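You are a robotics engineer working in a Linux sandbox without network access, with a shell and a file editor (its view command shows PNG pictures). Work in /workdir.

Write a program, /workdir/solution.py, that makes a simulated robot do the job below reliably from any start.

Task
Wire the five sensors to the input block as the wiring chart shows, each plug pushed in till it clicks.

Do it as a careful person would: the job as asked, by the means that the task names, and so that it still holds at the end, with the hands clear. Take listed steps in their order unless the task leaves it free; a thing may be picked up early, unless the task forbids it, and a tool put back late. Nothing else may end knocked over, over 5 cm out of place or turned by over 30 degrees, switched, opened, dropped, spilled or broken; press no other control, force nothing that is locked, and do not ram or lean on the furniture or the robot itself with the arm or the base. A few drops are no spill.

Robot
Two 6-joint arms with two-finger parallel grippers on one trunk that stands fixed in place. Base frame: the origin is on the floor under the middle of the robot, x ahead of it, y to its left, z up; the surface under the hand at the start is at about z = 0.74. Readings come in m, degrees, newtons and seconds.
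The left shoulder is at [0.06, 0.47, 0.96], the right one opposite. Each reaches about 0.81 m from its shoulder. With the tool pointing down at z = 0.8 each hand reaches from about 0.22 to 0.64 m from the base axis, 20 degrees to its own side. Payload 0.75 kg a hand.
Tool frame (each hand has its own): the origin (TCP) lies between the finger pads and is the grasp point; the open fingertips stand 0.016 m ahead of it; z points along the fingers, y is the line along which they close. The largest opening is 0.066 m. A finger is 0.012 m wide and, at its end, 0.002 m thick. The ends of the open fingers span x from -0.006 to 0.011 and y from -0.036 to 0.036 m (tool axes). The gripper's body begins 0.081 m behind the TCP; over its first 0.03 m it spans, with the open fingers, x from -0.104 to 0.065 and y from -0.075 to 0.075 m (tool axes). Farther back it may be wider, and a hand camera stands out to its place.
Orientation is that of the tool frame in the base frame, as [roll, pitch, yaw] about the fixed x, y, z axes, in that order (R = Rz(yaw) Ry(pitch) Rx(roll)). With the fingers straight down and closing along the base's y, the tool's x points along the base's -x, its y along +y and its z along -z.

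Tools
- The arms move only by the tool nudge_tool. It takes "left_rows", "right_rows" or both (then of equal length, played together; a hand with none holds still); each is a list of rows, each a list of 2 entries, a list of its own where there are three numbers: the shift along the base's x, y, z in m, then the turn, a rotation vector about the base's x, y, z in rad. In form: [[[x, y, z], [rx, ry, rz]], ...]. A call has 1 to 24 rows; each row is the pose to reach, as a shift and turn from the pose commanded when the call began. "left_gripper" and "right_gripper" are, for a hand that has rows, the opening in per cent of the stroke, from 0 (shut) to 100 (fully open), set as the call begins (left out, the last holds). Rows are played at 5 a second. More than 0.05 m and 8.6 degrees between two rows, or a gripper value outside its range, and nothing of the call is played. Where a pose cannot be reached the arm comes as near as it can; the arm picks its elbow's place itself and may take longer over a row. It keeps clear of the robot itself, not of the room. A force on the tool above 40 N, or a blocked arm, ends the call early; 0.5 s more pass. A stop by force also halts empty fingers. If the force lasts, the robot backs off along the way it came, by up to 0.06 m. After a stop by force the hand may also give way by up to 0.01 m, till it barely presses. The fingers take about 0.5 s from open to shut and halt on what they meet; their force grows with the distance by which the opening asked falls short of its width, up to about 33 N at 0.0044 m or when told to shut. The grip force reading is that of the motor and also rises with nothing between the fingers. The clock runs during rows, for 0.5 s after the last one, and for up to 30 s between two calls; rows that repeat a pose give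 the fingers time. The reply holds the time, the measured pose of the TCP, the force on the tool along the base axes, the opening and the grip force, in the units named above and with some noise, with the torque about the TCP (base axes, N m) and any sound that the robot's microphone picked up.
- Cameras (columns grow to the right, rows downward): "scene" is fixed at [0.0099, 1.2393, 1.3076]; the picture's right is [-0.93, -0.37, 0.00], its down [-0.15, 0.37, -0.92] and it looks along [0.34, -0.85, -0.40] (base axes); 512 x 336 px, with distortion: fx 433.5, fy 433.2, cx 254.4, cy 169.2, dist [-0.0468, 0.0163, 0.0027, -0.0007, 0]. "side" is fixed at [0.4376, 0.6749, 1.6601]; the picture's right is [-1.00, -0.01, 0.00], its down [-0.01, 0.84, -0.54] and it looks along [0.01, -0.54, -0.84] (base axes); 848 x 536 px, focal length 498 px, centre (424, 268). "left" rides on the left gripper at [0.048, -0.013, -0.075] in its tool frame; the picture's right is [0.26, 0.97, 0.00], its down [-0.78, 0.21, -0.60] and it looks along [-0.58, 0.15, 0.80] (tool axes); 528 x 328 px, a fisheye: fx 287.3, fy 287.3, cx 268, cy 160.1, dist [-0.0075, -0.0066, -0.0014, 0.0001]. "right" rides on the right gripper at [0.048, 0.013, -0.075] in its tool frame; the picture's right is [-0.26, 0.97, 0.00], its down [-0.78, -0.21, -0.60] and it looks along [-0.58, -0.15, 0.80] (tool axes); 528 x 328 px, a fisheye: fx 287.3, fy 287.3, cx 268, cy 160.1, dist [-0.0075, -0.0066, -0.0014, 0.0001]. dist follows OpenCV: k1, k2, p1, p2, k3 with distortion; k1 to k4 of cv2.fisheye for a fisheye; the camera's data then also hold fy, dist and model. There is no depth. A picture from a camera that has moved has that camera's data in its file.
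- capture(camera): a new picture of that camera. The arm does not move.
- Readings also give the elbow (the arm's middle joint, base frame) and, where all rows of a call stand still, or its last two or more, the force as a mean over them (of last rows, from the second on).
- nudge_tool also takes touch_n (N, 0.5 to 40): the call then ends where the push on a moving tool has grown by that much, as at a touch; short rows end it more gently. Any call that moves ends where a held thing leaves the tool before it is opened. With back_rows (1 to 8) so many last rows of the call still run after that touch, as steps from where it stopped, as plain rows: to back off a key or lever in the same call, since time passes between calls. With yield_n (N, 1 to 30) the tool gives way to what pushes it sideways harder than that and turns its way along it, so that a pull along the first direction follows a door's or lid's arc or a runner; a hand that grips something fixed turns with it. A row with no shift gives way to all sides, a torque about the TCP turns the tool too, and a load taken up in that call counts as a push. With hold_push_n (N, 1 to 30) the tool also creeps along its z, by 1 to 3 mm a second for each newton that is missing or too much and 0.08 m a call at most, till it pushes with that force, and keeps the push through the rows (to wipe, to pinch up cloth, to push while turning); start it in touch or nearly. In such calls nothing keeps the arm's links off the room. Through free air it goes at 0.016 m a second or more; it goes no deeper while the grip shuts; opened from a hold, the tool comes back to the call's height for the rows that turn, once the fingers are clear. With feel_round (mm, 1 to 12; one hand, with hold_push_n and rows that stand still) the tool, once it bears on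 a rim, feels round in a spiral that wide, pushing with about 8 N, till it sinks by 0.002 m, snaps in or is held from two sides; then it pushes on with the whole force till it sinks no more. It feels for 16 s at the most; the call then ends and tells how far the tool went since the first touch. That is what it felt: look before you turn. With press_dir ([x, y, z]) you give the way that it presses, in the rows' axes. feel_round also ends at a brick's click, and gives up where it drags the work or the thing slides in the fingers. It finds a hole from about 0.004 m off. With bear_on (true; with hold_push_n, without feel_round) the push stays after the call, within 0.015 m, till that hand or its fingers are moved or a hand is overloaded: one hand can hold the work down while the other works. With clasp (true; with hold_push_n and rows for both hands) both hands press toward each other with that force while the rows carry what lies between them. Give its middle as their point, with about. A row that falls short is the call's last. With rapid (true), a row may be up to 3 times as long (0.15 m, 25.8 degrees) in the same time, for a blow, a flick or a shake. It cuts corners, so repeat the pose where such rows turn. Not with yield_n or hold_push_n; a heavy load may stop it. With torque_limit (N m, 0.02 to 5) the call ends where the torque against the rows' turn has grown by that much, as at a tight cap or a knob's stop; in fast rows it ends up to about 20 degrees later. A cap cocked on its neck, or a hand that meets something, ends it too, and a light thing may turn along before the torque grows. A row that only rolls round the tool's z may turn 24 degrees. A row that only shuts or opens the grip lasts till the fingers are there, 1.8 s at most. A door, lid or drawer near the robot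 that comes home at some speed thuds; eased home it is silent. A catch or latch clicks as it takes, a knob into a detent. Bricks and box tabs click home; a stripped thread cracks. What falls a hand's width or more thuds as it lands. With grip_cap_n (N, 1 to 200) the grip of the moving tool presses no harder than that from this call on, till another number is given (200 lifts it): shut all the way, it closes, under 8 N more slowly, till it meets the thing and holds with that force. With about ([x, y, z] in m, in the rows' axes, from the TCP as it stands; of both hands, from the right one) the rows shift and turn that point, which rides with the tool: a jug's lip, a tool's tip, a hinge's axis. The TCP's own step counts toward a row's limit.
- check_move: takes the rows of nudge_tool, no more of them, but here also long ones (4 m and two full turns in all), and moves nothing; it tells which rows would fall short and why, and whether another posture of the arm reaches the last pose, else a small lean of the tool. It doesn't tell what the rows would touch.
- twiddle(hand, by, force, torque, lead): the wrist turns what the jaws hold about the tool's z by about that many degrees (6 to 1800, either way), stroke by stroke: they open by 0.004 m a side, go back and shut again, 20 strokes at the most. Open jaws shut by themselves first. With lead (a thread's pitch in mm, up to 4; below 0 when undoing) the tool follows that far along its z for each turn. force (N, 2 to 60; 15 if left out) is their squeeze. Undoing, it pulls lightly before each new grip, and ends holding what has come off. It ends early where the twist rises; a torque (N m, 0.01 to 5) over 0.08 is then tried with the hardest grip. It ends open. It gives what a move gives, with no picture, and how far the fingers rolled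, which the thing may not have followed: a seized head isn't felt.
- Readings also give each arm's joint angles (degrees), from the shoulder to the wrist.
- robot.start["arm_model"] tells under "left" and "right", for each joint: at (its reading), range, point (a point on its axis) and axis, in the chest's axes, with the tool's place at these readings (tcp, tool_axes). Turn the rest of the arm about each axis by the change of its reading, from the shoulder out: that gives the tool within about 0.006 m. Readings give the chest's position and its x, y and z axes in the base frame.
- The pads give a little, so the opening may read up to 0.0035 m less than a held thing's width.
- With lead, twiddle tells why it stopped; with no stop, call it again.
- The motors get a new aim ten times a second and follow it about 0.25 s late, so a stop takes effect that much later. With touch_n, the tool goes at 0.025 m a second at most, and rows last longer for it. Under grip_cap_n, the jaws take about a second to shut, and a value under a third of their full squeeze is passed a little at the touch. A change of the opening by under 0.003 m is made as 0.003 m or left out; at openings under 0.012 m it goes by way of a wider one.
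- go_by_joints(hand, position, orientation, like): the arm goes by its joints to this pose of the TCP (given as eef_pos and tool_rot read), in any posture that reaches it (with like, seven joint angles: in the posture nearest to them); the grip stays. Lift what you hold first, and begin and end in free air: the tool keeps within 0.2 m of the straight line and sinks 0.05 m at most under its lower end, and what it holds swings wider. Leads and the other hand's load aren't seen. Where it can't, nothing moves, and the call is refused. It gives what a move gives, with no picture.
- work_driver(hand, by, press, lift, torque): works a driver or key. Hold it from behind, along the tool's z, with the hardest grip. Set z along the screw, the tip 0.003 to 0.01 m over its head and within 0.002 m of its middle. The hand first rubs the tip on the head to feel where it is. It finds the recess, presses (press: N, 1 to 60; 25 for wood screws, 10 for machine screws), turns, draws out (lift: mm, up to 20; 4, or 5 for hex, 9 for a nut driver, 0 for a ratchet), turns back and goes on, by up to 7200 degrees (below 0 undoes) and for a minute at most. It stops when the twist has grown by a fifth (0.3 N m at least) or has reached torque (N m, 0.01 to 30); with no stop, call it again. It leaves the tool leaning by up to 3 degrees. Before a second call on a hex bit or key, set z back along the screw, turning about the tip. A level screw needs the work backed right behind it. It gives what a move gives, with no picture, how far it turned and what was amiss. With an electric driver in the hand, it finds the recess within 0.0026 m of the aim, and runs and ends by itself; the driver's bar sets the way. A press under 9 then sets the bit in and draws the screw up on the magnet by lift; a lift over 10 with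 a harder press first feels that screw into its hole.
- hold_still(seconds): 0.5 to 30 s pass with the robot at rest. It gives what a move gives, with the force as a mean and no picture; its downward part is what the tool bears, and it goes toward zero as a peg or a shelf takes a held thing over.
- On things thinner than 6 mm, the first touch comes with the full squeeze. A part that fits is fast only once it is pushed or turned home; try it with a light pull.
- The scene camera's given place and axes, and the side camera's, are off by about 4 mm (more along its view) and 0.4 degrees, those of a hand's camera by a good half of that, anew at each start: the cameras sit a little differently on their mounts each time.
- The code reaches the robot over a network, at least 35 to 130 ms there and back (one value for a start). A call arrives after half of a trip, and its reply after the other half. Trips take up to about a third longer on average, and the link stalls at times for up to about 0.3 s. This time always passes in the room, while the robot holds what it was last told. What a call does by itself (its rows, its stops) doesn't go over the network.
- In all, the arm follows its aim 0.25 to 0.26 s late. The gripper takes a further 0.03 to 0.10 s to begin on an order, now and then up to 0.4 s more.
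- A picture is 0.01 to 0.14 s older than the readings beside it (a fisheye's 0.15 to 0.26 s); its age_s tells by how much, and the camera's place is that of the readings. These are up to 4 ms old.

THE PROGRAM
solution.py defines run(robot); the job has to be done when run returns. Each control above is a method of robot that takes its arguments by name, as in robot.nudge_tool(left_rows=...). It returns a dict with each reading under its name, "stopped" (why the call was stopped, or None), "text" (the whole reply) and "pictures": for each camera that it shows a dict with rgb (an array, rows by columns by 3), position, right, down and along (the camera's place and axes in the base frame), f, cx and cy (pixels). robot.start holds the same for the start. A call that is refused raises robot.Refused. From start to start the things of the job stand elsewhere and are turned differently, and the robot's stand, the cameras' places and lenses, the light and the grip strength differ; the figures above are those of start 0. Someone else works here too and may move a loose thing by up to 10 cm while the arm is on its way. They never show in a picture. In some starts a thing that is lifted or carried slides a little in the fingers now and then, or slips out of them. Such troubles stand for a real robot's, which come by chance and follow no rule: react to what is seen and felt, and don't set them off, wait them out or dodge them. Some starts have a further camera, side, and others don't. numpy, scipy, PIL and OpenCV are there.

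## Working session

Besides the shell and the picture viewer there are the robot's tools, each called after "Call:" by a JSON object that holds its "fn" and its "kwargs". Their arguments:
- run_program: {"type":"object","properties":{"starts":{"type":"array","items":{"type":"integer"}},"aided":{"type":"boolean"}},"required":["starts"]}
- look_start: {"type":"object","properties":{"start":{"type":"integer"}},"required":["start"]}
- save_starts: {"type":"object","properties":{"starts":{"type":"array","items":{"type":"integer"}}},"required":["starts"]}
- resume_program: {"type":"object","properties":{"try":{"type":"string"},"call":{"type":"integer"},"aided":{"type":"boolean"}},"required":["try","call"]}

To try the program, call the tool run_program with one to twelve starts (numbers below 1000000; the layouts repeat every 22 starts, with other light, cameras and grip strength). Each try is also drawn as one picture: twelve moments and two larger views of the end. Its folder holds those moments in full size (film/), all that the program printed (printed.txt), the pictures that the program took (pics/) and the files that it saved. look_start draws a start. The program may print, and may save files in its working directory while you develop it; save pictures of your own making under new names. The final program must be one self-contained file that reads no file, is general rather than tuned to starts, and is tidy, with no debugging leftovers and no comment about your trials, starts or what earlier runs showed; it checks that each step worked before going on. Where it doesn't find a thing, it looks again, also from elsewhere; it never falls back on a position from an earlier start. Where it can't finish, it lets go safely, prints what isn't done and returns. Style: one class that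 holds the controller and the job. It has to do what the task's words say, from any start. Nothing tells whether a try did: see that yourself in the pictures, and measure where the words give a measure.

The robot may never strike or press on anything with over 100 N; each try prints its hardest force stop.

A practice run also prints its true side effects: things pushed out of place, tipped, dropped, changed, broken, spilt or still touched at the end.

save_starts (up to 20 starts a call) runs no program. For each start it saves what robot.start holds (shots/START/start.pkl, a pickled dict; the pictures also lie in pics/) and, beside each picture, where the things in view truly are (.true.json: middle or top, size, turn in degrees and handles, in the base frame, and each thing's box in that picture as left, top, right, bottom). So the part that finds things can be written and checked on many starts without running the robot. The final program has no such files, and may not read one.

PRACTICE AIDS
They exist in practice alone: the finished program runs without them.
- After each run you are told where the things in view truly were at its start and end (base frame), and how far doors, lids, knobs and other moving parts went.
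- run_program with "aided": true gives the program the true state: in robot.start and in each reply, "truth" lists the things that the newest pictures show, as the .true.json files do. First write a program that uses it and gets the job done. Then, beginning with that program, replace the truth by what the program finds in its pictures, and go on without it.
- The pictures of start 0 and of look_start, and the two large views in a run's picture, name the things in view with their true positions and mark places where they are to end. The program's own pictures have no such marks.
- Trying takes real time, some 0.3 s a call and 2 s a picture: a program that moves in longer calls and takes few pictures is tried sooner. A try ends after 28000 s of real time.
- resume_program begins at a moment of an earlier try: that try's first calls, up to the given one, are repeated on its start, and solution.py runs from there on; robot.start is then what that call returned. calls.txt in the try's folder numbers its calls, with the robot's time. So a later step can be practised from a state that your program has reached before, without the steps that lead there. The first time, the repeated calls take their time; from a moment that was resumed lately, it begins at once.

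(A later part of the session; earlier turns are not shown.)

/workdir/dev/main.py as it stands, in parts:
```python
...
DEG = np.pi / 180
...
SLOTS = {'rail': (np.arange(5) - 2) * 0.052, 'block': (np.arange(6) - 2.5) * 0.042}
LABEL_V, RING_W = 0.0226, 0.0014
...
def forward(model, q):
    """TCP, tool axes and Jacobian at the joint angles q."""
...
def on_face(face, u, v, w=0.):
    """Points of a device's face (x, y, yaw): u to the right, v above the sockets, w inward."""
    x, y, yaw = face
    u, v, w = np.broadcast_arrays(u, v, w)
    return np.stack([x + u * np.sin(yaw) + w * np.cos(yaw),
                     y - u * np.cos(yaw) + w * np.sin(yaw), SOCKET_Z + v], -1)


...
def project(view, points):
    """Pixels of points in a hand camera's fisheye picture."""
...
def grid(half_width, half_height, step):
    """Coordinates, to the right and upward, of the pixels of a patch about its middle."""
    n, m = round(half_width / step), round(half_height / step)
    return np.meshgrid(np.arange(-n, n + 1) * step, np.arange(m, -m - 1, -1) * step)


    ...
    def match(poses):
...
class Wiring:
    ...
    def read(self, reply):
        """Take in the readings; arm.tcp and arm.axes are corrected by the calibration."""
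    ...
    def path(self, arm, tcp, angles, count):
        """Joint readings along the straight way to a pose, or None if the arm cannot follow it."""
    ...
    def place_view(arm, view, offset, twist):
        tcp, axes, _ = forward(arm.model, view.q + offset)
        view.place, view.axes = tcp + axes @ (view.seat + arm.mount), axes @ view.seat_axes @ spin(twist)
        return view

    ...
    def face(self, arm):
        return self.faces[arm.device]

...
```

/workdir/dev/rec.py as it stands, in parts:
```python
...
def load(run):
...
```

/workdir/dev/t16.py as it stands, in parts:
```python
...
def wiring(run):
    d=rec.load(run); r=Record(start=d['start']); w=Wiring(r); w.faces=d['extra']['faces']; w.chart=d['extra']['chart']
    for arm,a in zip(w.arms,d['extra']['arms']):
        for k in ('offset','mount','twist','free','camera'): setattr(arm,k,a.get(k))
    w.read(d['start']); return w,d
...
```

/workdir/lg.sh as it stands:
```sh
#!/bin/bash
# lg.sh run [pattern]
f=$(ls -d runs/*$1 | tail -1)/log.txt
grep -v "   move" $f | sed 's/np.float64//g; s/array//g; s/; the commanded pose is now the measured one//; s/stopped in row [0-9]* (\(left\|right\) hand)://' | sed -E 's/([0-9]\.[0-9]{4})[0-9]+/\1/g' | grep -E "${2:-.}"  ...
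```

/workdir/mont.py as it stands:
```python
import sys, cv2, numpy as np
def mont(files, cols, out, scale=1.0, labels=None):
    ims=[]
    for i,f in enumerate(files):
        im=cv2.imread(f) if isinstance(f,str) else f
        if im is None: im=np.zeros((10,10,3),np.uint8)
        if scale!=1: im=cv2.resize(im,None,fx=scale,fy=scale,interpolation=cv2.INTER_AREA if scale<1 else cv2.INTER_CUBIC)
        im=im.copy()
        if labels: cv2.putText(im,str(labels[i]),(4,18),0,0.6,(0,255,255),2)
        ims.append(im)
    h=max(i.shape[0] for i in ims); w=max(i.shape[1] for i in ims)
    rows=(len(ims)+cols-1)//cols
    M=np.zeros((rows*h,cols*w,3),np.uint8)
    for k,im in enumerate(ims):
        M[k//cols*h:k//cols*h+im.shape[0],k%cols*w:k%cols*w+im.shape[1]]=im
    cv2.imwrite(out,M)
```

```bash
cd /workdir && ./lg.sh 046_start395 "=====|survey|pick|place|firm|try|stands|LAY|RESTEER|tug|TROUBLE|stray|calibrated" 200 | head -130
```

```text
[21] calibrated left 42 [6, 3] 0.2185
[21] calibrated right 0 [0, 0] []
[35] calibrated right 56 [5, 8] 0.1679
[43] ===== AIR 1
[51] survey left [(0.492, 0.557, 91, (0.9)), (0.524, 0.523, 92, (0.89)), (0.404, 0.448, 93, (0.89)), (0.584, 0.426, 89, (0.88)), (0.484, 0.485, 90, (0.77))]
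[51] survey right [(0.488, -0.172, -88, (0.94)), (0.434, -0.21, -87, (0.93)), (0.541, -0.228, -91, (0.93)), (0.519, -0.133, -90, (0.92)), (0.598, -0.085, -80, (0.84))]
[53] pick left (([0.4912, 0.5566, 0.747 ]), 91, (0.93)) (0.0, (0.0), (([91., 10.,  0.]), (0.024), (0.0)))
[60]   place [-0.7  1.6 11.4] ends [2.2 1.2]
[66] survey right [(0.485, -0.172, -88, (0.94)), (0.434, -0.21, -87, (0.93)), (0.541, -0.228, -91, (0.93)), (0.519, -0.133, -90, (0.92)), (0.594, -0.06, -77, (0.89))]
[66] tug [((0.0245), (0.655))]
[73] survey right [(0.485, -0.172, -89, (0.94)), (0.434, -0.21, -87, (0.93)), (0.541, -0.227, -92, (0.93)), (0.519, -0.133, -90, (0.92)), (0.588, -0.029, -77, (0.78))]
[73] tug [((0.031), (0.656))]
[80] survey right [(0.486, -0.172, -88, (0.94)), (0.434, -0.21, -87, (0.93)), (0.541, -0.228, -91, (0.93)), (0.519, -0.133, -90, (0.92)), (0.579, 0.008, -77, (0.91))]
[80] tug [((0.0368), (0.655))]
[87] survey right [(0.435, -0.21, -87, (0.93)), (0.542, -0.228, -91, (0.93)), (0.52, -0.133, -90, (0.93)), (0.486, -0.172, -88, (0.93)), (0.573, 0.039, -76, (0.9))]
[87] tug [((0.0313), (0.656))]
[101] survey left [(0.419, 0.677, 95, (0.9)), (0.524, 0.523, 91, (0.9)), (0.481, 0.486, 91, (0.89)), (0.585, 0.426, 88, (0.88)), (0.403, 0.448, 92, (0.88))]
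[101] survey right [(0.486, -0.172, -88, (0.93)), (0.434, -0.21, -87, (0.93)), (0.541, -0.228, -91, (0.93)), (0.519, -0.133, -90, (0.92)), (0.573, 0.039, -75, (0.88))]
[103] pick left (([0.5841, 0.4273, 0.747 ]), 90, (0.91)) ((0.0), (1.47), (([ 90.,  10., -18.]), 0.019, (0.0)))
[110]   place [-1.1  1.9 14.3] ends [1.7 0.3]
[119] survey right [(0.486, -0.172, -89, (0.94)), (0.435, -0.21, -87, (0.94)), (0.543, -0.201, -93, (0.93)), (0.519, -0.133, -90, (0.92)), (0.573, 0.04, -75, (0.92))]
[119] tug [((0.0276), (0.657))]
[121] pick right (([ 0.543 , -0.2002,  0.747 ]), -94, (0.94)) ((0.0), (3.0), (([-94.,   0.,   0.]), (0.024), (0.0)))
[128]   place [ 0.5 -0.9  9.4] ends [-0.2 -1.1]
[133] LAY DOWN right [ 0.44  -0.277  0.765]
[146] survey right [(0.439, -0.286, -98, (0.94)), (0.486, -0.172, -89, (0.94)), (0.519, -0.133, -90, (0.93)), (0.573, 0.04, -75, (0.91)), (0.436, -0.209, -87, (0.88))]
[146] stray right [ 0.437 -0.278  0.747] [ 0.439 -0.286  0.747]
[148] pick right (([ 0.4389, -0.2856,  0.747 ]), -98, (0.94)) ((0.0), (0.0), (([-98.,  30.,   0.]), (0.024), (0.0)))
[155]   place [ 0.5  0.4 12.5] ends [-1.2 -1.7]
[166] firm left [-0.3  0.3] 0.0122 [1.2 0.3] 
[167] firm right [0. 0.] 0.0119 [ 0.1 -0.3] 
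[177] try left [0. 0.] [ 1.2 -1.3 28.2] click 0.0165 17
[187] try right [0. 0.] [ 0.1  0.9 29.2] rim 0.0255 14
[188] stands right [-4.2  1.3] [0.07 0.02]
[191] firm right [-0.2  0.3] 0.0119 [-0.2 -0. ] 
[199] try right [-0.2 -1. ] [-0.7 -1.  27.9] rim 0.0248 14
[200] stands right [1.2 4.9] [0.13 0.04]
[203] firm right [-0.2  0.3] 0.0119 [-0.2 -0. ] 
[211] try right [ 1.5 -0.5] [ 1.5  1.  27.5] rim 0.0247 14
[212] stands right [-5.9  5.8] [0.1  0.02]
[215] firm right [-0.5  0.3] 0.0119 [-0.4 -0. ] 
[223] try right [ 1.2 -1.2] [ 0.8 -1.2 28.5] rim 0.0256 14
[224] stands right [-2.9 -2.7] [0.07 0.02]
[227] firm right [-0.8  0.2] 0.0119 [-0.7 -0. ] 
[235] try right [-1.8  0.8] [-3.3  0.2 27.7] rim 0.0247 14
[236] stands right [-4.6  4.9] [0.01 0.02]
[239] firm right [-0.7  0.3] 0.0119 [-0.7 -0. ] 
[239] LAY DOWN right [ 0.425 -0.146  0.765]
[252] survey right [(0.483, -0.168, -72, (0.94)), (0.434, -0.208, -79, (0.93)), (0.52, -0.133, -97, (0.93)), (0.573, 0.04, -75, (0.91)), (0.415, -0.148, -86, (0.84))]
[252] stray right [ 0.424 -0.145  0.747] [ 0.415 -0.148  0.747]
[254] pick right (([ 0.415 , -0.1491,  0.747 ]), -86, (0.84)) ((0.32), (0.0), (([-86.,  30.,   0.]), (0.024), (0.0)))
[262]   place [-4.7  0.1 15.5] ends [ 2.7 -0.8]
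[268] firm right [-0.2  0.3] 0.0119 [ 2.4 -0.5] 
[271] RESTEER right
[281] try right [-1.   0.5] [-2.1  0.6 29. ] rim 0.0233 14
[282] stands right [0.8 3.8] [0.11 0.03]
[285] firm right [-0.3  0.3] 0.0119 [ 2.4 -0.5] 
[293] try right [ 0.8 -0.2] [ 2.3  0.5 27. ] rim 0.0235 14
[294] stands right [-4.1  4. ] [0.09 0.04]
[297] firm right [-0.3  0.5] 0.0119 [ 2.4 -0.3] 
[305] try right [-0.2 -1.2] [-0.2 -2.5 29. ] rim 0.025 14
[306] stands right [0.2 2.7] [0.05 0.06]
[309] firm right [-0.3  0.5] 0.0119 [ 2.4 -0.3] 
[317] try right [-0.2  1.8] [-0.1  2.4 28.7] rim 0.0235 14
[318] stands right [2.  4.6] [0.14 0.02]
[321] firm right [-0.3  0.5] 0.0119 [ 2.4 -0.3] 
[329] try right [-0.2 -0.2] [-1.5 -0.5 29.4] rim 0.0237 14
[330] stands right [-6.   2.4] [0.07 0.03]
[333] firm right [-0.5  0.5] 0.0119 [ 2.2 -0.3] 
[333] LAY DOWN right [ 0.44  -0.146  0.765]
[352] survey right [(0.442, -0.147, -87, (0.94)), (0.482, -0.168, -74, (0.94)), (0.52, -0.133, -97, (0.93)), (0.573, 0.04, -75, (0.81))]
[352] stray right [ 0.44  -0.148  0.747] [ 0.442 -0.147  0.747]
[354] pick right (([ 0.4431, -0.1475,  0.747 ]), -87, (0.94)) ((0.0), (0.14), (([-87.,  30.,   6.]), (0.024), (0.0)))
[363]   place [ 1.7 -1.3 13.9] ends [-1.1 -2.1]
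[369] firm right [-0.3  0.3] 0.0122 [-0.3 -0.7] 
[377] try right [ 0.8 -0.2] [ 1.9 -0.7 27.1] rim 0.0248 14
[378] stands right [-4.4  5.2] [0.14 0.05]
[381] firm right [-2.7 -0.5] 0.0119 [-2.8 -1.5] TIPPED
[381] LAY DOWN right [ 0.425 -0.146  0.765]
[400] survey right [(0.483, -0.168, -74, (0.94)), (0.424, -0.148, -86, (0.93)), (0.52, -0.133, -97, (0.93)), (0.573, 0.039, -75, (0.82))]
[400] stray right [ 0.422 -0.147  0.747] [ 0.424 -0.148  0.747]
[402] pick right (([ 0.4239, -0.1484,  0.747 ]), -87, (0.95)) ((0.0), (0.0), (([-87.,  30.,   0.]), (0.024), (0.0)))
[409]   place [ 0.9  0.6 13.1] ends [-1.6 -2.4]
[415] firm right [-0.5  0.3] 0.0126 [-0.3 -0.4] 
[423] try right [-0.5  1. ] [-0.2  0.4 27.1] rim 0.0251 14
[424] stands right [-4.5  5.8] [0.13 0.04]
[427] firm right [-0.3  0.3] 0.0126 [-0.1 -0.4] 
[435] try right [-1.2  2. ] [-1.   1.8 28.4] rim 0.0262 14
[436] stands right [-4.3  2.5] [0.16 0.01]
[439] firm right [-0.2  0.2] 0.0126 [-0.1 -0.4] 
[447] try right [ 1.2 -2. ] [ 0.5 -2.8 27.6] rim 0.0249 14
[448] stands right [-0.1  4.7] [0.11 0.02]
[451] firm right [-0.5  0.2] 0.0126 [-0.3 -0.4] 
[454] RESTEER right
[464] try right [-2.  -1.8] [-2.1 -1.4 27.3] rim 0.025 14
[465] stands right [-0.1  5.1] [0.04 0.05]
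[468] firm right [-0.8  0.2] 0.0126 [-0.6 -0.4] 
[471] RESTEER right
[481] try right [1.8 2. ] [ 2.   2.2 27.7] rim 0.0241 14
[482] stands right [-5.5 -5.6] [0.23 0.12]
[485] firm right [-1.3  0.5] 0.0126 [-1.1 -0.1] TIPPED
[485] LAY DOWN right [ 0.455 -0.146  0.765]
[504] survey right [(0.482, -0.168, -76, (0.93)), (0.457, -0.147, -86, (0.93)), (0.52, -0.133, -97, (0.93)), (0.574, 0.04, -75, (0.81))]
[504] stray right [ 0.455 -0.146  0.747] [ 0.457 -0.147  0.747]
[506] pick right (([ 0.4567, -0.1475,  0.747 ]), -86, (0.93)) ((0.0), (0.14), (([-86.,  30.,   6.]), (0.0222), (0.0)))
[513]   place [ 1.4  1.7 13.5] ends [-0.6 -1.3]
[519] firm right [-0. -0.] 0.0122 [-0.1 -0.7] 
[527] try right [ 1.8 -1.5] [ 1.1 -3.1 28.1] rim 0.0244 14
[528] stands right [3.8 4.7] [0.1  0.04]
[531] firm right [-0.5  0.2] 0.0122 [-0.6 -0.5] 
[539] try right [-1.5  1.8] [-2.3  0.7 28.2] rim 0.0255 14
[540] stands right [-0.7  5.3] [0.03 0.05]
[543] firm right [-0.8  0.5] 0.0122 [-0.9 -0.2] 
[560] try right [ 1.2 -0.2] [ 1.6 -0.3 28.2] stuck 0.0183 38
[561] stands right [-6.  -4.6] [0.08 0.14]
[563] LAY DOWN right [ 0.425 -0.146  0.765]
[582] survey right [(0.483, -0.168, -76, (0.94)), (0.427, -0.145, -86, (0.94)), (0.52, -0.133, -97, (0.93)), (0.573, 0.039, -75, (0.81))]
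[582] stray right [ 0.427 -0.145  0.747] [ 0.427 -0.145  0.747]
[584] pick right (([ 0.4269, -0.1451,  0.747 ]), -86, (0.94)) ((0.0), (0.0), (([-86.,  30.,   0.]), (0.024), (0.0)))
[593]   place [ 0.9 -0.  13.8] ends [-1.6 -2.5]
[599] firm right [-0.  0.] 0.0126 [-0.  -0.5] 
[607] try right [ 2. -1.] [ 2.1  0.  27.9] rim 0.0249 14
[608] stands right [-5.8  5.9] [0.18 0.03]
[611] firm right [-0.8  0.2] 0.0126 [-0.8 -0.2] 
[619] try right [-0.5  2.5] [-1.   2.3 28. ] rim 0.025 14
[620] stands right [-4.8  5.9] [0.15 0.04]
[623] firm right [-1.   0.3] 0.0126 [-1.  -0.2] 
[626] RESTEER right
[636] try right [-1.5 -2. ] [-1.3 -2.3 27.8] rim 0.0252 14
[637] stands right [-4.4  0.4] [0.03 0.03]
```

```bash
cd /workdir && cat dev/rec.py | head -60; cat show.py | head -50; ./lg.sh 046_start395 "^\[[0-9]+\] (left|right) |calibrated" 200 | head -40
```

```text
"""Record / replay wrappers for development."""
import pickle, numpy as np, cv2, glob, traceback, time
def slim(r):
    r=dict(r); r['pictures']={c:dict(p,rgb=cv2.imencode('.png',p['rgb'])[1]) for c,p in (r.get('pictures') or {}).items()}; return r
class Rec:
    def __init__(s,robot): s.robot=robot; s.start=robot.start; s.Refused=robot.Refused; s.log=[]
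    def __getattr__(s,name):
        def call(**kw):
            try: r=getattr(s.robot,name)(**kw)
            except s.Refused as e:
                s.log.append((name,kw,str(e))); print('REFUSED',name,e); raise
            s.log.append((name,kw,slim(r))); return r
        return call
    def save(s,extra=None): pickle.dump(dict(start=slim(s.start),log=s.log,extra=extra),open('rec.pkl','wb'))
class End(BaseException): pass
class Replay:
    class Refused(Exception): pass
    def __init__(s,run,stop=None):
        s.run=run; d=pickle.load(open(run+'/rec.pkl','rb')); s.start=d['start']; s.log=d['log']; s.extra=d['extra']; s.i=0; s.stop=stop or len(s.log)
    def __getattr__(s,name):
        def call(**kw):
            while s.i<s.stop and s.log[s.i][0]!=name:
                if name!='capture': return s.last
                s.i+=1
            if s.i>=s.stop: raise End()
            n,k,r=s.log[s.i]; s.i+=1
            if isinstance(r,str): raise s.Refused(r)
            r=dict(r); r['pictures']={c:dict(p,rgb=cv2.imdecode(p['rgb'],1)) for c,p in r['pictures'].items()}
            if name!='capture': s.last=r
            return r
        return call

def load(run):
    "recorded run -> dict with views (Records with rgb, free)"
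    from types import SimpleNamespace as R
    if not run.startswith('runs'): run=sorted(glob.glob('runs/'+(run if '_' in run else '*_start'+run)))[-1]
    d=pickle.load(open(run+'/rec.pkl','rb')); d['run']=run; d['arms']={a['name']:R(**a) for a in d['extra']['arms']}; d['views']=[]
    for i,n,v in d['extra']['views']:
        r=d['log'][i-1][2]
        d['views'].append(R(call=i,arm=n,truth=r.get('truth'),rgb=cv2.imdecode(r['pictures'][n]['rgb'],1).astype(np.float32),free=d['arms'][n].free,**v))
    return d
import sys; sys.path.insert(0,'dev')
import rec,numpy as np
from mont import mont
# show.py run:call,call,a-b ...  [c=cols] [s=scale] [z=crop]
ims=[];lab=[];cols=3;sc=1;crop=0
for a in sys.argv[1:]:
    if a.startswith('c='): cols=int(a[2:]); continue
    if a.startswith('s='): sc=float(a[2:]); continue
    if a.startswith('z='): crop=1; continue
    run,sel=a.split(':'); d=rec.load(run)
    for t in sel.split(','):
        lo,hi=(t.split('-')+[t])[:2]
        for v in d['views']:
            if int(lo)<=v.call<=int(hi): ims.append(v.rgb[::-1,::-1,::-1].astype(np.uint8)); lab.append(f'{run}:{v.call}{v.arm[0]}')
if crop: ims=[i[90:,150:380] for i in ims]
mont(ims,cols,'v/a.png',sc,lab)
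[9] left [ 0.0032  0.0002 -0.0012] 0.7083 [0.6227 0.3942 0.1396]
[9] left 5 [0.6261 0.3832 0.0242] [ 0.   -0.1  -0.1   0.75 -1.81  0.83]
[9] right [-0.0001 -0.0005  0.0008] 0.5312 [ 0.5987 -0.0576  0.1396]
[11] left 8 [0.6168 0.3969 0.0136] [-0.   -0.11 -0.2   0.76 -0.12  1.3 ]
[13] left 8 [0.6169 0.395  0.0099] [-0.    0.17 -0.48  0.88 -0.06  0.94]
[15] left 7 [0.6169 0.3938 0.0016] [ 0.    0.15 -0.45  0.9  -0.11  0.58]
[17] left 6 [ 0.617   0.3915 -0.0094] [-0.    0.15 -0.43  1.06 -0.16 -0.11]
[19] left 4 [ 0.6169  0.3915 -0.0104] [ 0.    0.12 -0.41  1.06 -0.16 -0.13]
[21] left 4 [ 0.6171  0.3914 -0.012 ] [-0.    0.12 -0.4   1.07 -0.18 -0.18]
[21] calibrated left 42 [6, 3] 0.2185
[21] calibrated right 0 [0, 0] []
[23] right [-0.0001 -0.0005  0.0008] 0.7163 [ 0.6424 -0.0497  0.0698]
[23] right 10 [ 0.6109 -0.0375  0.0357] [-0.    0.08  0.03  2.38 -1.42  0.77]
[25] right 10 [ 0.6114 -0.0486  0.012 ] [-0.    0.08  0.    2.21 -0.72  2.18]
[27] right 10 [ 6.121e-01 -4.790e-02  4.000e-04] [-0.    0.05 -0.06  2.35 -0.66  2.36]
[29] right 11 [ 0.6107 -0.0446  0.0173] [-0.    0.14 -0.48  2.5  -0.14  1.63]
[31] right 6 [ 0.6104 -0.0451  0.0167] [-0.   -0.04 -0.12  2.52 -0.35  1.62]
[33] right 4 [ 0.6103 -0.0452  0.016 ] [-0.   -0.02 -0.14  2.53 -0.32  1.71]
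[35] right 5 [ 0.6101 -0.0449  0.0159] [-0.   -0.07  0.02  2.57 -0.47  1.68]
[35] calibrated right 56 [5, 8] 0.1679
```

```bash
cd /workdir && cat > dev/t47.py <<'EOF'
import sys; sys.path.insert(0,'dev')
from t16 import *
from mont import mont
ims=[];lab=[]
for a in sys.argv[1:]:
    run,sel=a.split(':'); w,d=wiring(run)
    for c in map(int,sel.split(',')):
        v=[v for v in d['views'] if v.call==c][0]; arm=w.right if v.arm=='right' else w.left
        w.place_view(arm,v,arm.offset,arm.twist)
        S=2; im=cv2.resize(v.rgb[...,::-1].astype(np.uint8),None,fx=S,fy=S,interpolation=cv2.INTER_CUBIC)
        im=np.clip(255*(im/255.)**0.7,0,255).astype(np.uint8)
        t=np.linspace(0,2*np.pi,24)
        for u in SLOTS[arm.device]:
            for P in (on_face(w.face(arm),u+0.0097*np.cos(t),0.0097*np.sin(t),-RING_W), on_face(w.face(arm),u+0.01025*np.array([-1,1,1,-1]),LABEL_V+0.00825*np.array([1,1,-1,-1]))):
                for p in (project(v,P)+0.5)*S-0.5: cv2.circle(im,tuple(np.round(p).astype(int).tolist()),1,(0,255,0),-1)
        ims.append(np.ascontiguousarray(im[::-1,::-1])); lab.append(f'{run}:{c}')
mont(ims,2,'v/a.png',1,lab)
EOF
python3 dev/t47.py 046_start395:167,203,415,519
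```

```text
(no output)
```

View /workdir/v/a.png

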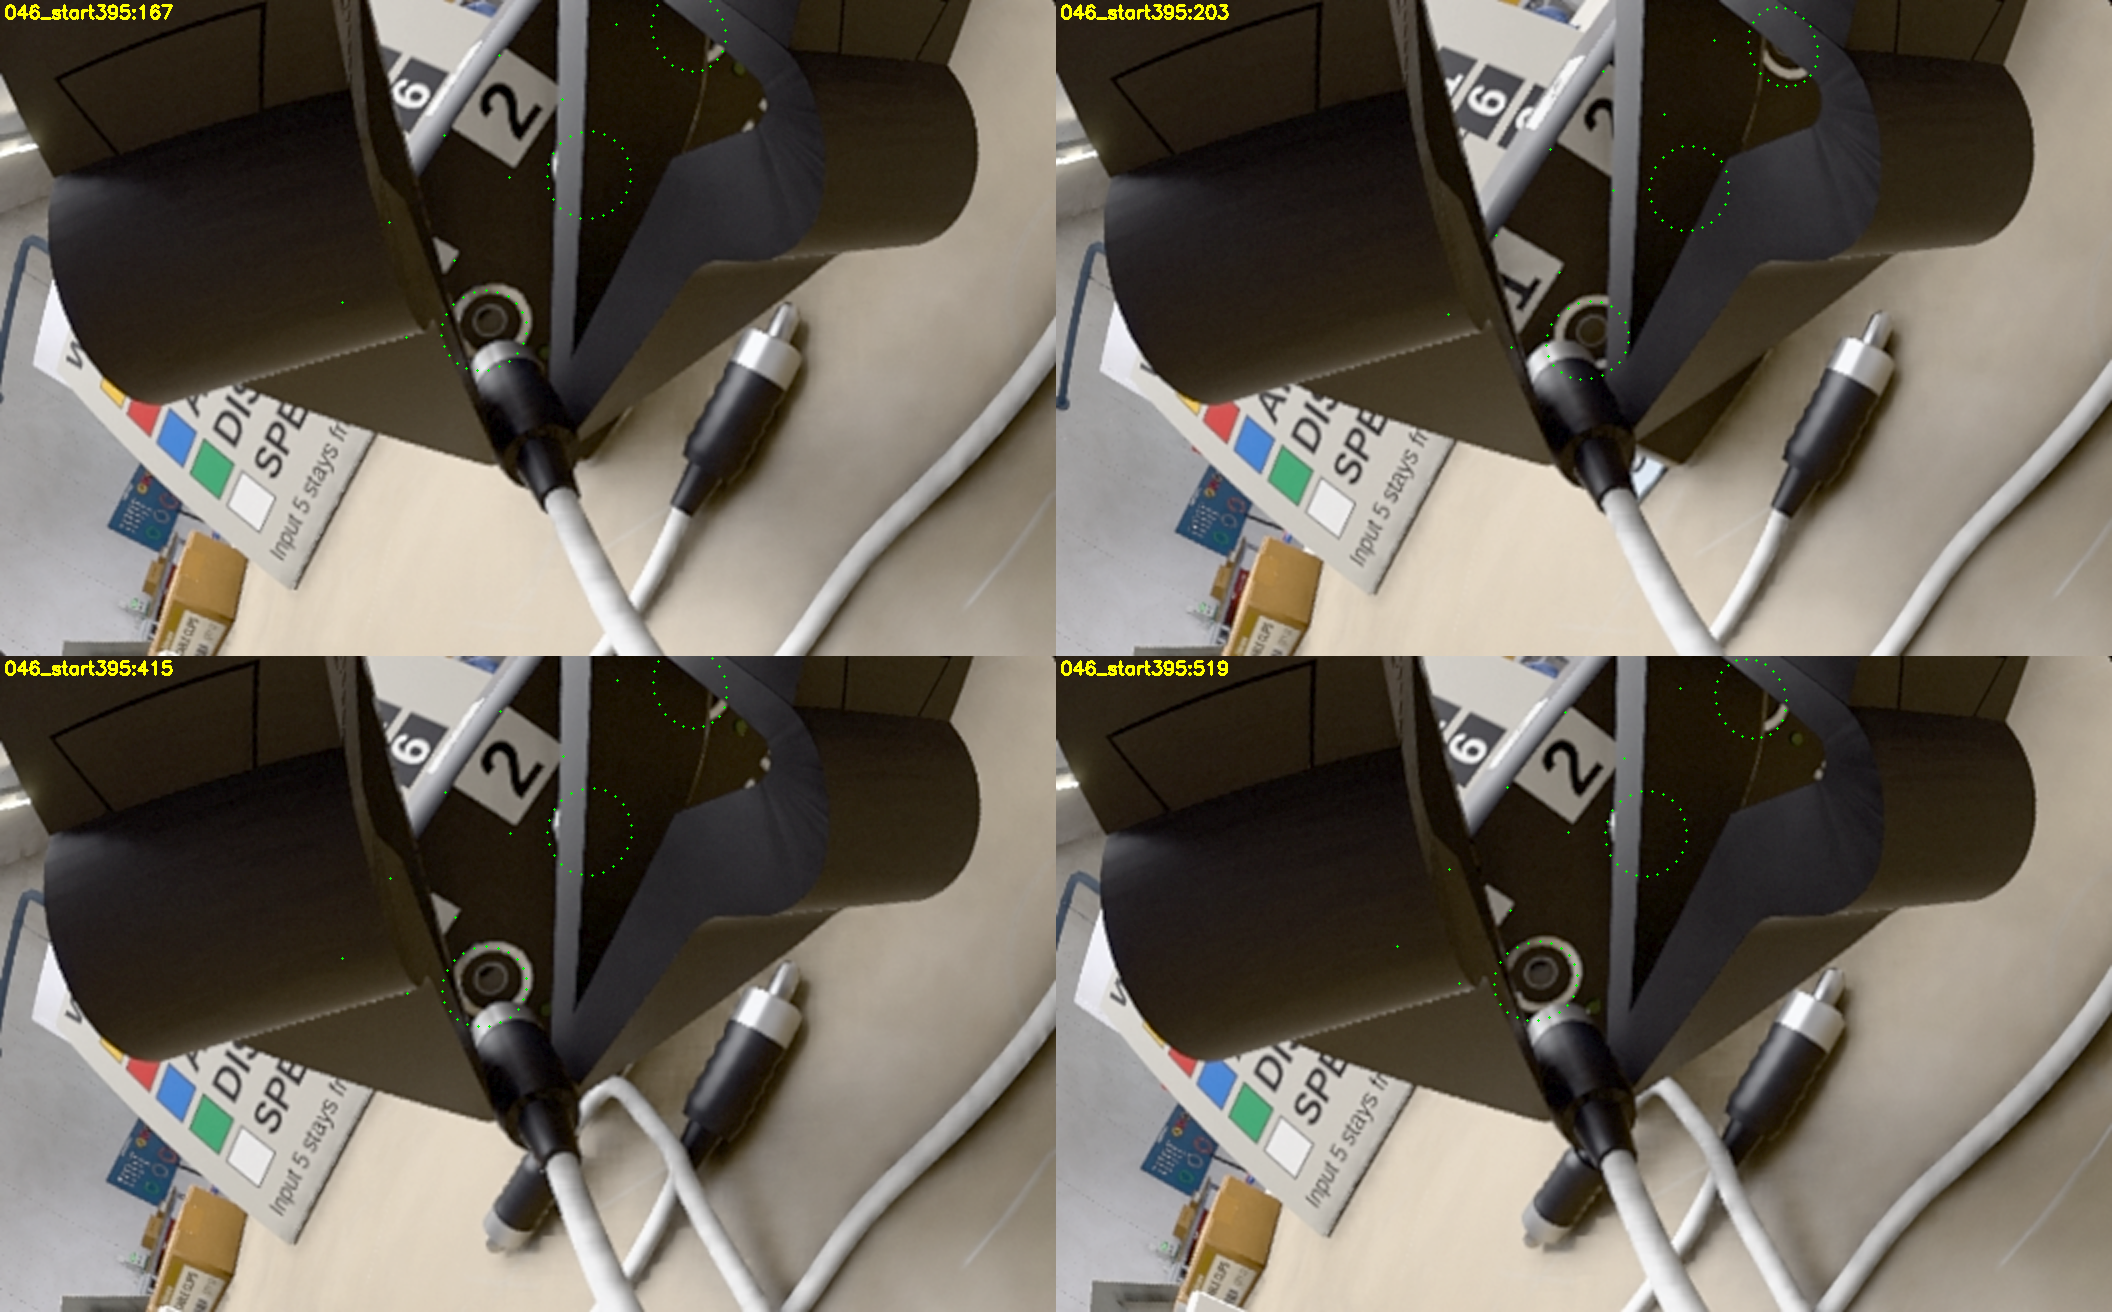

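```bash
cd /workdir && cat > dev/t48.py <<'EOF'
import sys; sys.path.insert(0,'dev')
from t16 import *
import glob,re,pickle
from multiprocessing import Pool
def one(run):
    try: w,d=wiring(run)
    except Exception as e: return []
    t=open(d['run']+'/log.txt').read()
    out=[]; slot={}
    held=[v for v in d['views'] if getattr(v,'tag','')=='held' and hasattr(v.held,'roll')]
    for line in t.splitlines():
        m=re.match(r'\[(\d+)\] push (\w+) (\d)',line)
        if m: slot[m.group(2)]=int(m.group(3))
        m=re.match(r'\[(\d+)\] try (\w+) \[(.*?)\] \[(.*?)\] (\w+) (\S+) (\d+)',line)
        if m:
            call,name=int(m.group(1)),m.group(2); arm=w.right if name=='right' else w.left
            vs=[v for v in held if v.arm==name and v.call<call]
            if not vs: continue
            v=vs[-1]; w.place_view(arm,v,arm.offset,arm.twist)
            tcp,axes,_=forward(arm.model,v.q+arm.offset)
            out.append(dict(run=run,call=call,arm=name,slot=slot[name],entry=np.array(m.group(4).split(),float),result=m.group(5),out=float(m.group(6)),force=int(m.group(7)),view=Record(**{**vars(v),'rgb':v.rgb.astype(np.uint8)}),face=w.face(arm),kind=arm.device,tcp=tcp,axes=axes,hid=id(v.held),tilt=v.held.tilt,roll=v.held.roll))
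    return out
if __name__=='__main__':
    runs=[r[5:] for r in sorted(glob.glob('runs/03[5-8]_*')+glob.glob('runs/04[456]_*'))]
    T=sum(Pool(4).map(one,runs),[]); pickle.dump(T,open('/tmp/tries.pkl','wb')); print(len(runs),len(T))
    seen=set()
    first=[]
    for t in T:
        k=(t['run'],t['arm'],t['slot'])
        if k not in seen: first.append(t)
        seen.add(k)
    for name in('left','right'):
        for lo,hi in((0,1),(1,15),(15,25),(25,35),(35,60)):
            s=[t for t in first if t['arm']==name and lo<=abs(t['roll'])/DEG<hi]
            print(name,lo,hi,len(s),{r:sum(t['result']==r for t in s) for r in('click','rim','stuck')})
        for lo,hi in((-30,5),(5,13),(13,20),(20,27),(27,33),(33,45)):
            s=[t for t in first if t['arm']==name and lo<=t['tilt']/DEG<hi]
            print(name,'tilt',lo,hi,len(s),{r:sum(t['result']==r for t in s) for r in('click','rim','stuck')})
EOF
nproc; free -g | head -2; time python3 dev/t48.py
```

```text
2
               total        used        free      shared  buff/cache   available
Mem:               3           0           3           0           0           3
61 553
left 0 1 257 {'click': 254, 'rim': 1, 'stuck': 2}
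left 1 15 0 {'click': 0, 'rim': 0, 'stuck': 0}
left 15 25 0 {'click': 0, 'rim': 0, 'stuck': 0}
left 25 35 0 {'click': 0, 'rim': 0, 'stuck': 0}
left 35 60 0 {'click': 0, 'rim': 0, 'stuck': 0}
left tilt -30 5 0 {'click': 0, 'rim': 0, 'stuck': 0}
left tilt 5 13 250 {'click': 247, 'rim': 1, 'stuck': 2}
left tilt 13 20 5 {'click': 5, 'rim': 0, 'stuck': 0}
left tilt 20 27 0 {'click': 0, 'rim': 0, 'stuck': 0}
left tilt 27 33 2 {'click': 2, 'rim': 0, 'stuck': 0}
left tilt 33 45 0 {'click': 0, 'rim': 0, 'stuck': 0}
right 0 1 196 {'click': 195, 'rim': 0, 'stuck': 1}
right 1 15 34 {'click': 31, 'rim': 3, 'stuck': 0}
right 15 25 14 {'click': 14, 'rim': 0, 'stuck': 0}
right 25 35 5 {'click': 2, 'rim': 2, 'stuck': 1}
right 35 60 8 {'click': 6, 'rim': 2, 'stuck': 0}
right tilt -30 5 0 {'click': 0, 'rim': 0, 'stuck': 0}
right tilt 5 13 218 {'click': 215, 'rim': 2, 'stuck': 1}
right tilt 13 20 24 {'click': 22, 'rim': 1, 'stuck': 1}
right tilt 20 27 8 {'click': 7, 'rim': 1, 'stuck': 0}
right tilt 27 33 5 {'click': 3, 'rim': 2, 'stuck': 0}
right tilt 33 45 2 {'click': 1, 'rim': 1, 'stuck': 0}
real	0m18.603s
user	0m27.412s
sys	0m4.544s
```

```bash
cd /workdir && cat > dev/t49.py <<'EOF'
import sys; sys.path.insert(0,'dev')
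from main import *
import pickle
T=pickle.load(open('/tmp/tries.pkl','rb'))
def ring(view,face,slot):
    "offset of the ring"
    du,dv=grid(0.006,0.006,0.0002); t=np.linspace(0,2*np.pi,48,endpoint=False)
    img=view.rgb.astype(np.float32).min(-1)
    vals=[]
    for r in (0.0064,0.0086,0.0108):
        P=on_face(face,slot+du.reshape(-1,1)+r*np.cos(t),dv.reshape(-1,1)+r*np.sin(t),-RING_W)
        vals.append(cv2.remap(img,project(view,P).astype(np.float32),None,cv2.INTER_LINEAR))
    s=np.clip(np.log((vals[1]+10)/(np.maximum(vals[0],vals[2])+10)),0,1.5).mean(1)
    k=s.argmax(); return np.array([du.ravel()[k],dv.ravel()[k]])*1e3,s[k]
if __name__=='__main__':
  last=None
  for t in T:
    if t['arm']!='right' or abs(t['roll'])<10*DEG and t['result']=='click': continue
    o,s=ring(t['view'],t['face'],SLOTS['block'][t['slot']])
    h=t['view'].held
    print(t['run'],t['call'],t['slot'],f"tilt {t['tilt']/DEG:3.0f} roll {t['roll']/DEG:3.0f}",'ring',o.round(1),round(s,2),'entry',t['entry'][:2],'rel',(t['entry'][:2]-o).round(1),t['result'],t['out'],'place',(h.place*1e3).round(1),(h.ends*1e3).round(1))
EOF
python3 dev/t49.py
```

```text
037_start321 111 0 tilt  10 roll  24 ring [0. 0.] 1.32 entry [ 1.1 -0.4] rel [ 1.1 -0.4] click 0.0146 place [-1.   0.  13.1] [ 0.  -0.4]
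037_start322 101 0 tilt  10 roll  12 ring [0.2 0. ] 1.26 entry [ 0.3 -0.2] rel [ 0.1 -0.2] click 0.0144 place [-0.1  0.  10.4] [ 0.  -0.7]
037_start328 105 0 tilt  17 roll  21 ring [0.2 0. ] 0.88 entry [-0.4 -0.7] rel [-0.6 -0.7] click 0.0145 place [-1.1  0.  12.5] [ 0.3 -0.2]
038_start330 107 0 tilt  17 roll  21 ring [-0.2 -0.4] 0.76 entry [-0.6  0.5] rel [-0.4  0.9] click 0.0161 place [ 0.5  0.  10.6] [ 0.1 -0.8]
038_start330 180 1 tilt  10 roll  15 ring [-0.2 -0.4] 0.94 entry [ 0.3 -0.5] rel [ 0.5 -0.1] rim 0.0267 place [1.2 0.  9.6] [ 0.1 -0.9]
038_start330 193 1 tilt  10 roll  15 ring [ 0.2 -0.2] 0.78 entry [-0.2  1.1] rel [-0.4  1.3] click 0.0155 place [1.2 0.  9.6] [ 0.1 -0.9]
038_start333 102 0 tilt  10 roll   0 ring [-0.2 -0.4] 0.71 entry [1.  0.3] rel [1.2 0.7] stuck 0.0083 place [ 0.3  0.  10.4] [ 0.  -0.4]
038_start337 106 0 tilt  10 roll  15 ring [-0.4 -0.4] 0.97 entry [-0.6  0.5] rel [-0.2  0.9] click 0.0146 place [ 1.   0.  10.7] [ 0.6 -0.8]
044_start329 131 0 tilt  30 roll  45 ring [ 0.  -0.4] 0.8 entry [-1.6  0.8] rel [-1.6  1.2] click 0.0152 place [ 0.9  0.  13.3] [0.3 0. ]
044_start329 228 1 tilt  24 roll  33 ring [0.4 0. ] 1.02 entry [-1.   0.6] rel [-1.4  0.6] click 0.0152 place [-0.7  0.  13.5] [ 0.3 -0.2]
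044_start329 302 2 tilt  24 roll  18 ring [ 0.4 -0.2] 0.78 entry [-0.9  1. ] rel [-1.3  1.2] click 0.015 place [-1.   0.  12.9] [ 0.  -1.4]
044_start329 368 3 tilt  17 roll  15 ring [0.2 0. ] 0.99 entry [-1.4  0.9] rel [-1.6  0.9] rim 0.0291 place [ 1.   0.  11.8] [-0.1 -0.9]
044_start329 382 3 tilt  17 roll  15 ring [ 0.  -0.2] 0.83 entry [-0.4  0.5] rel [-0.4  0.7] click 0.0154 place [ 1.   0.  11.8] [-0.1 -0.9]
044_start343 110 0 tilt  17 roll  18 ring [0.4 0.2] 1.08 entry [-0.2  1.3] rel [-0.6  1.1] click 0.014 place [-2.1  0.  14.3] [-0.  -0.3]
044_start344 104 0 tilt  10 roll  12 ring [-0.2  0. ] 1.42 entry [-0.2  0.6] rel [0.  0.6] click 0.0133 place [ 0.5  0.  10. ] [ 0.  -0.6]
045_start350 214 0 tilt  17 roll  21 ring [0.  0.2] 0.82 entry [-0.8  0.5] rel [-0.8  0.3] click 0.0144 place [-1.6  0.  12.2] [-0.1 -0.2]
045_start351 128 0 tilt  36 roll  45 ring [ 0.4 -1. ] 0.75 entry [-0.3  0.9] rel [-0.7  1.9] rim 0.028 place [ 3.3  0.  10.6] [-0.2 -1.1]
045_start351 147 0 tilt  36 roll  45 ring [ 0.  -0.8] 0.33 entry [ 0.7 -1. ] rel [ 0.7 -0.2] stuck 0.0217 place [ 3.3  0.  10.6] [-0.2 -1.1]
045_start351 189 0 tilt  36 roll  42 ring [ 0.2 -0.8] 0.68 entry [-0.7  0.1] rel [-0.9  0.9] rim 0.0266 place [ 1.6  0.  13.3] [-0.  -2.9]
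045_start351 201 0 tilt  36 roll  42 ring [-0.2 -0.6] 0.33 entry [0.9 0.2] rel [1.1 0.8] rim 0.0272 place [ 1.6  0.  13.3] [-0.  -2.9]
045_start351 213 0 tilt  36 roll  42 ring [-0.6 -0.6] 0.42 entry [ 0.8 -1.4] rel [ 1.4 -0.8] rim 0.026 place [ 1.6  0.  13.3] [-0.  -2.9]
045_start351 273 0 tilt  36 roll  42 ring [ 0.2 -1. ] 0.75 entry [-1.3 -1.5] rel [-1.5 -0.5] rim 0.0277 place [ 3.6  0.  13.3] [ 0.1 -0.7]
045_start351 288 0 tilt  36 roll  42 ring [ 0.4 -1.2] 0.27 entry [1.  0.9] rel [0.6 2.1] click 0.0186 place [ 3.6  0.  13.3] [ 0.1 -0.7]
045_start351 380 1 tilt  17 roll  45 ring [ 0.8 -1. ] 1.46 entry [0.6 0.7] rel [-0.2  1.7] click 0.0165 place [-0.  0. 13.] [-0.  -1.3]
045_start351 453 2 tilt  24 roll  21 ring [ 0.6 -0.8] 1.03 entry [1.8 1. ] rel [1.2 1.8] click 0.0166 place [ 1.4  0.  10.3] [-0.1 -0.3]
045_start351 517 3 tilt  17 roll  18 ring [ 0.8 -0.6] 1.21 entry [1.3 0.9] rel [0.5 1.5] click 0.0162 place [ 1.8  0.  10.5] [ 0.1 -0.6]
045_start352 108 0 tilt  17 roll  21 ring [0. 0.] 0.88 entry [-0.   0.9] rel [-0.   0.9] click 0.0124 place [ 0.7  0.  10.6] [ 0.  -0.8]
045_start352 183 1 tilt  10 roll  18 ring [0.2 0.2] 1.03 entry [-0.4  0.6] rel [-0.6  0.4] click 0.0146 place [ 1.1  0.  10.2] [ 0. -1.]
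045_start359 105 0 tilt  10 roll  15 ring [-0.2  0. ] 0.97 entry [-0.1  0.2] rel [0.1 0.2] click 0.0149 place [-1.2  0.  10.9] [ 0.7 -0.1]
046_start351 187 0 tilt  36 roll  42 ring [-0.4 -0.6] 0.59 entry [ 0.5 -0.1] rel [0.9 0.5] click 0.0176 place [ 2.2  0.  12.1] [-0.3 -0.2]
046_start351 255 1 tilt  17 roll  45 ring [ 0.6 -1.6] 1.24 entry [ 0.1 -1.2] rel [-0.5  0.4] click 0.0167 place [ 0.9  0.  13.4] [ 0.1 -0.5]
046_start351 334 2 tilt  17 roll  30 ring [ 0.6 -1.2] 1.34 entry [-0.6 -0.3] rel [-1.2  0.9] stuck 0.02 place [1.3 0.  9.9] [ 0.3 -0.7]
046_start351 383 2 tilt  24 roll  21 ring [ 0.2 -0.8] 1.12 entry [-0.9 -0.3] rel [-1.1  0.5] click 0.0163 place [ 1.6  0.  11.3] [ 0.2 -0.7]
046_start351 464 3 tilt  17 roll  18 ring [ 0.4 -0.8] 1.16 entry [ 0.5 -1.6] rel [ 0.1 -0.8] click 0.0165 place [1.5 0.  9.9] [ 0.1 -0.7]
046_start373 125 0 tilt  30 roll  48 ring [ 1.4 -0.6] 0.8 entry [ 0.5 -0.3] rel [-0.9  0.3] click 0.0155 place [ 2.5  0.  11.8] [ 0.1 -0.4]
046_start373 190 1 tilt  24 roll  33 ring [ 0.6 -0.2] 1.14 entry [-0.1 -0.1] rel [-0.7  0.1] click 0.0148 place [ 0.6  0.  12.5] [-0.1 -1. ]
046_start373 257 2 tilt  24 roll  21 ring [ 0.2 -0.2] 0.8 entry [-0.6 -0.3] rel [-0.8 -0.1] click 0.0152 place [ 0.6  0.  11.5] [ 0.1 -0.7]
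046_start373 372 3 tilt  17 roll  15 ring [ 0.  -0.2] 1.16 entry [-0.5 -0.1] rel [-0.5  0.1] click 0.0148 place [-1.   0.  11.4] [ 0.2 -0.7]
046_start373 452 5 tilt  10 roll   3 ring [-0.4  0. ] 0.89 entry [-0.1 -0.1] rel [ 0.3 -0.1] rim 0.0251 place [0.4 0.  9.8] [-0.1 -1.3]
046_start395 187 0 tilt  30 roll  48 ring [ 2.6 -0.4] 0.89 entry [0.1 0.9] rel [-2.5  1.3] rim 0.0255 place [ 1.6  0.  11.9] [ 0.1 -0.3]
046_start395 199 0 tilt  30 roll  48 ring [2.4 0. ] 0.49 entry [-0.7 -1. ] rel [-3.1 -1. ] rim 0.0248 place [ 1.6  0.  11.9] [ 0.1 -0.3]
046_start395 211 0 tilt  30 roll  48 ring [2.4 0. ] 0.56 entry [1.5 1. ] rel [-0.9  1. ] rim 0.0247 place [ 1.6  0.  11.9] [ 0.1 -0.3]
046_start395 223 0 tilt  30 roll  48 ring [2.6 0. ] 0.41 entry [ 0.8 -1.2] rel [-1.8 -1.2] rim 0.0256 place [ 1.6  0.  11.9] [ 0.1 -0.3]
046_start395 235 0 tilt  30 roll  48 ring [ 2.8 -0.2] 0.42 entry [-3.3  0.2] rel [-6.1  0.4] rim 0.0247 place [ 1.6  0.  11.9] [ 0.1 -0.3]
046_start395 281 0 tilt  30 roll  42 ring [ 2.  -0.2] 0.86 entry [-2.1  0.6] rel [-4.1  0.8] rim 0.0233 place [-4.7  0.  15.5] [ 2.7 -0.8]
046_start395 293 0 tilt  30 roll  42 ring [1.8 0. ] 0.55 entry [2.3 0.5] rel [0.5 0.5] rim 0.0235 place [-4.7  0.  15.5] [ 2.7 -0.8]
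046_start395 305 0 tilt  30 roll  42 ring [1.6 0.2] 0.51 entry [-0.2 -2.5] rel [-1.8 -2.7] rim 0.025 place [-4.7  0.  15.5] [ 2.7 -0.8]
046_start395 317 0 tilt  30 roll  42 ring [1.6 0. ] 0.71 entry [-0.1  2.4] rel [-1.7  2.4] rim 0.0235 place [-4.7  0.  15.5] [ 2.7 -0.8]
046_start395 329 0 tilt  30 roll  42 ring [1.6 0. ] 0.47 entry [-1.5 -0.5] rel [-3.1 -0.5] rim 0.0237 place [-4.7  0.  15.5] [ 2.7 -0.8]
046_start395 377 0 tilt  30 roll  45 ring [2. 0.] 1.13 entry [ 1.9 -0.7] rel [-0.1 -0.7] rim 0.0248 place [ 2.6  0.  13.4] [-0. -1.]
046_start395 423 0 tilt  30 roll  48 ring [ 2.4 -0.6] 1.0 entry [-0.2  0.4] rel [-2.6  1. ] rim 0.0251 place [ 2.4  0.  12.3] [ 0.2 -0.6]
046_start395 435 0 tilt  30 roll  48 ring [ 2.6 -0.2] 0.48 entry [-1.   1.8] rel [-3.6  2. ] rim 0.0262 place [ 2.4  0.  12.3] [ 0.2 -0.6]
046_start395 447 0 tilt  30 roll  48 ring [ 2.8 -0.2] 0.47 entry [ 0.5 -2.8] rel [-2.3 -2.6] rim 0.0249 place [ 2.4  0.  12.3] [ 0.2 -0.6]
046_start395 464 0 tilt  30 roll  48 ring [2.6 0.2] 0.98 entry [-2.1 -1.4] rel [-4.7 -1.6] rim 0.025 place [ 2.4  0.  12.3] [ 0.2 -0.6]
046_start395 481 0 tilt  30 roll  48 ring [2.4 0.2] 0.74 entry [2.  2.2] rel [-0.4  2. ] rim 0.0241 place [ 2.4  0.  12.3] [ 0.2 -0.6]
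046_start395 527 0 tilt  30 roll  45 ring [ 2.2 -0.2] 0.95 entry [ 1.1 -3.1] rel [-1.1 -2.9] rim 0.0244 place [ 1.9  0.  13.1] [-0.1 -0.7]
046_start395 539 0 tilt  30 roll  45 ring [ 2.4 -0.2] 0.47 entry [-2.3  0.7] rel [-4.7  0.9] rim 0.0255 place [ 1.9  0.  13.1] [-0.1 -0.7]
046_start395 560 0 tilt  30 roll  45 ring [ 2.4 -0.2] 0.43 entry [ 1.6 -0.3] rel [-0.8 -0.1] stuck 0.0183 place [ 1.9  0.  13.1] [-0.1 -0.7]
046_start395 607 0 tilt  30 roll  45 ring [1.8 0. ] 1.26 entry [2.1 0. ] rel [0.3 0. ] rim 0.0249 place [ 2.3  0.  13. ] [-0.  -0.5]
046_start395 619 0 tilt  30 roll  45 ring [1.8 0. ] 0.42 entry [-1.   2.3] rel [-2.8  2.3] rim 0.025 place [ 2.3  0.  13. ] [-0.  -0.5]
046_start395 636 0 tilt  30 roll  45 ring [1.8 0. ] 0.54 entry [-1.3 -2.3] rel [-3.1 -2.3] rim 0.0252 place [ 2.3  0.  13. ] [-0.  -0.5]
046_start395 661 0 tilt  30 roll  45 ring [ 2.4 -0.2] 0.42 entry [ 2.2 -2.4] rel [-0.2 -2.2] stuck 0.0167 place [ 2.3  0.  13. ] [-0.  -0.5]
046_start395 716 0 tilt  30 roll  45 ring [ 2.4 -0.2] 0.99 entry [ 1.9 -1.6] rel [-0.5 -1.4] stuck 0.0198 place [ 1.2  0.  12.5] [ 0.  -0.2]
046_start395 832 1 tilt  24 roll  33 ring [1.4 0.2] 0.89 entry [ 2.  -1.4] rel [ 0.6 -1.6] rim 0.027 place [ 1.1  0.  12.1] [ 0.3 -1. ]
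046_start395 971 2 tilt  24 roll  21 ring [1. 0.] 1.06 entry [1.9 2.4] rel [0.9 2.4] click 0.0154 place [ 2.1  0.  10.5] [ 0.  -0.9]
046_start417 135 0 tilt  30 roll  45 ring [ 0.6 -0.4] 0.81 entry [0.5 0.3] rel [-0.1  0.7] click 0.0154 place [-0.4  0.  13.4] [-0.2 -0.1]
046_start417 199 1 tilt  30 roll  27 ring [0.6 0. ] 0.67 entry [0.2 0.4] rel [-0.4  0.4] rim 0.0257 place [ 0.6  0.  12.4] [ 0.1 -0.5]
046_start417 211 1 tilt  30 roll  27 ring [0.2 0. ] 0.51 entry [ 0.2 -0.6] rel [ 0.  -0.6] rim 0.0254 place [ 0.6  0.  12.4] [ 0.1 -0.5]
046_start417 223 1 tilt  30 roll  27 ring [0.4 0. ] 0.33 entry [-1.5 -0.1] rel [-1.9 -0.1] rim 0.0274 place [ 0.6  0.  12.4] [ 0.1 -0.5]
046_start417 237 1 tilt  30 roll  27 ring [ 0.8 -0.4] 0.46 entry [2.5 0.4] rel [1.7 0.8] click 0.016 place [ 0.6  0.  12.4] [ 0.1 -0.5]
046_start417 317 2 tilt  24 roll  21 ring [0.8 0.2] 0.84 entry [2.3 0.8] rel [1.5 0.6] click 0.0155 place [ 0.8  0.  11.9] [0.2 0.3]
046_start417 530 3 tilt  17 roll  15 ring [0.4 0. ] 1.28 entry [1.7 0.3] rel [1.3 0.3] click 0.0152 place [ 0.1  0.  11.3] [0.1 0. ]
```

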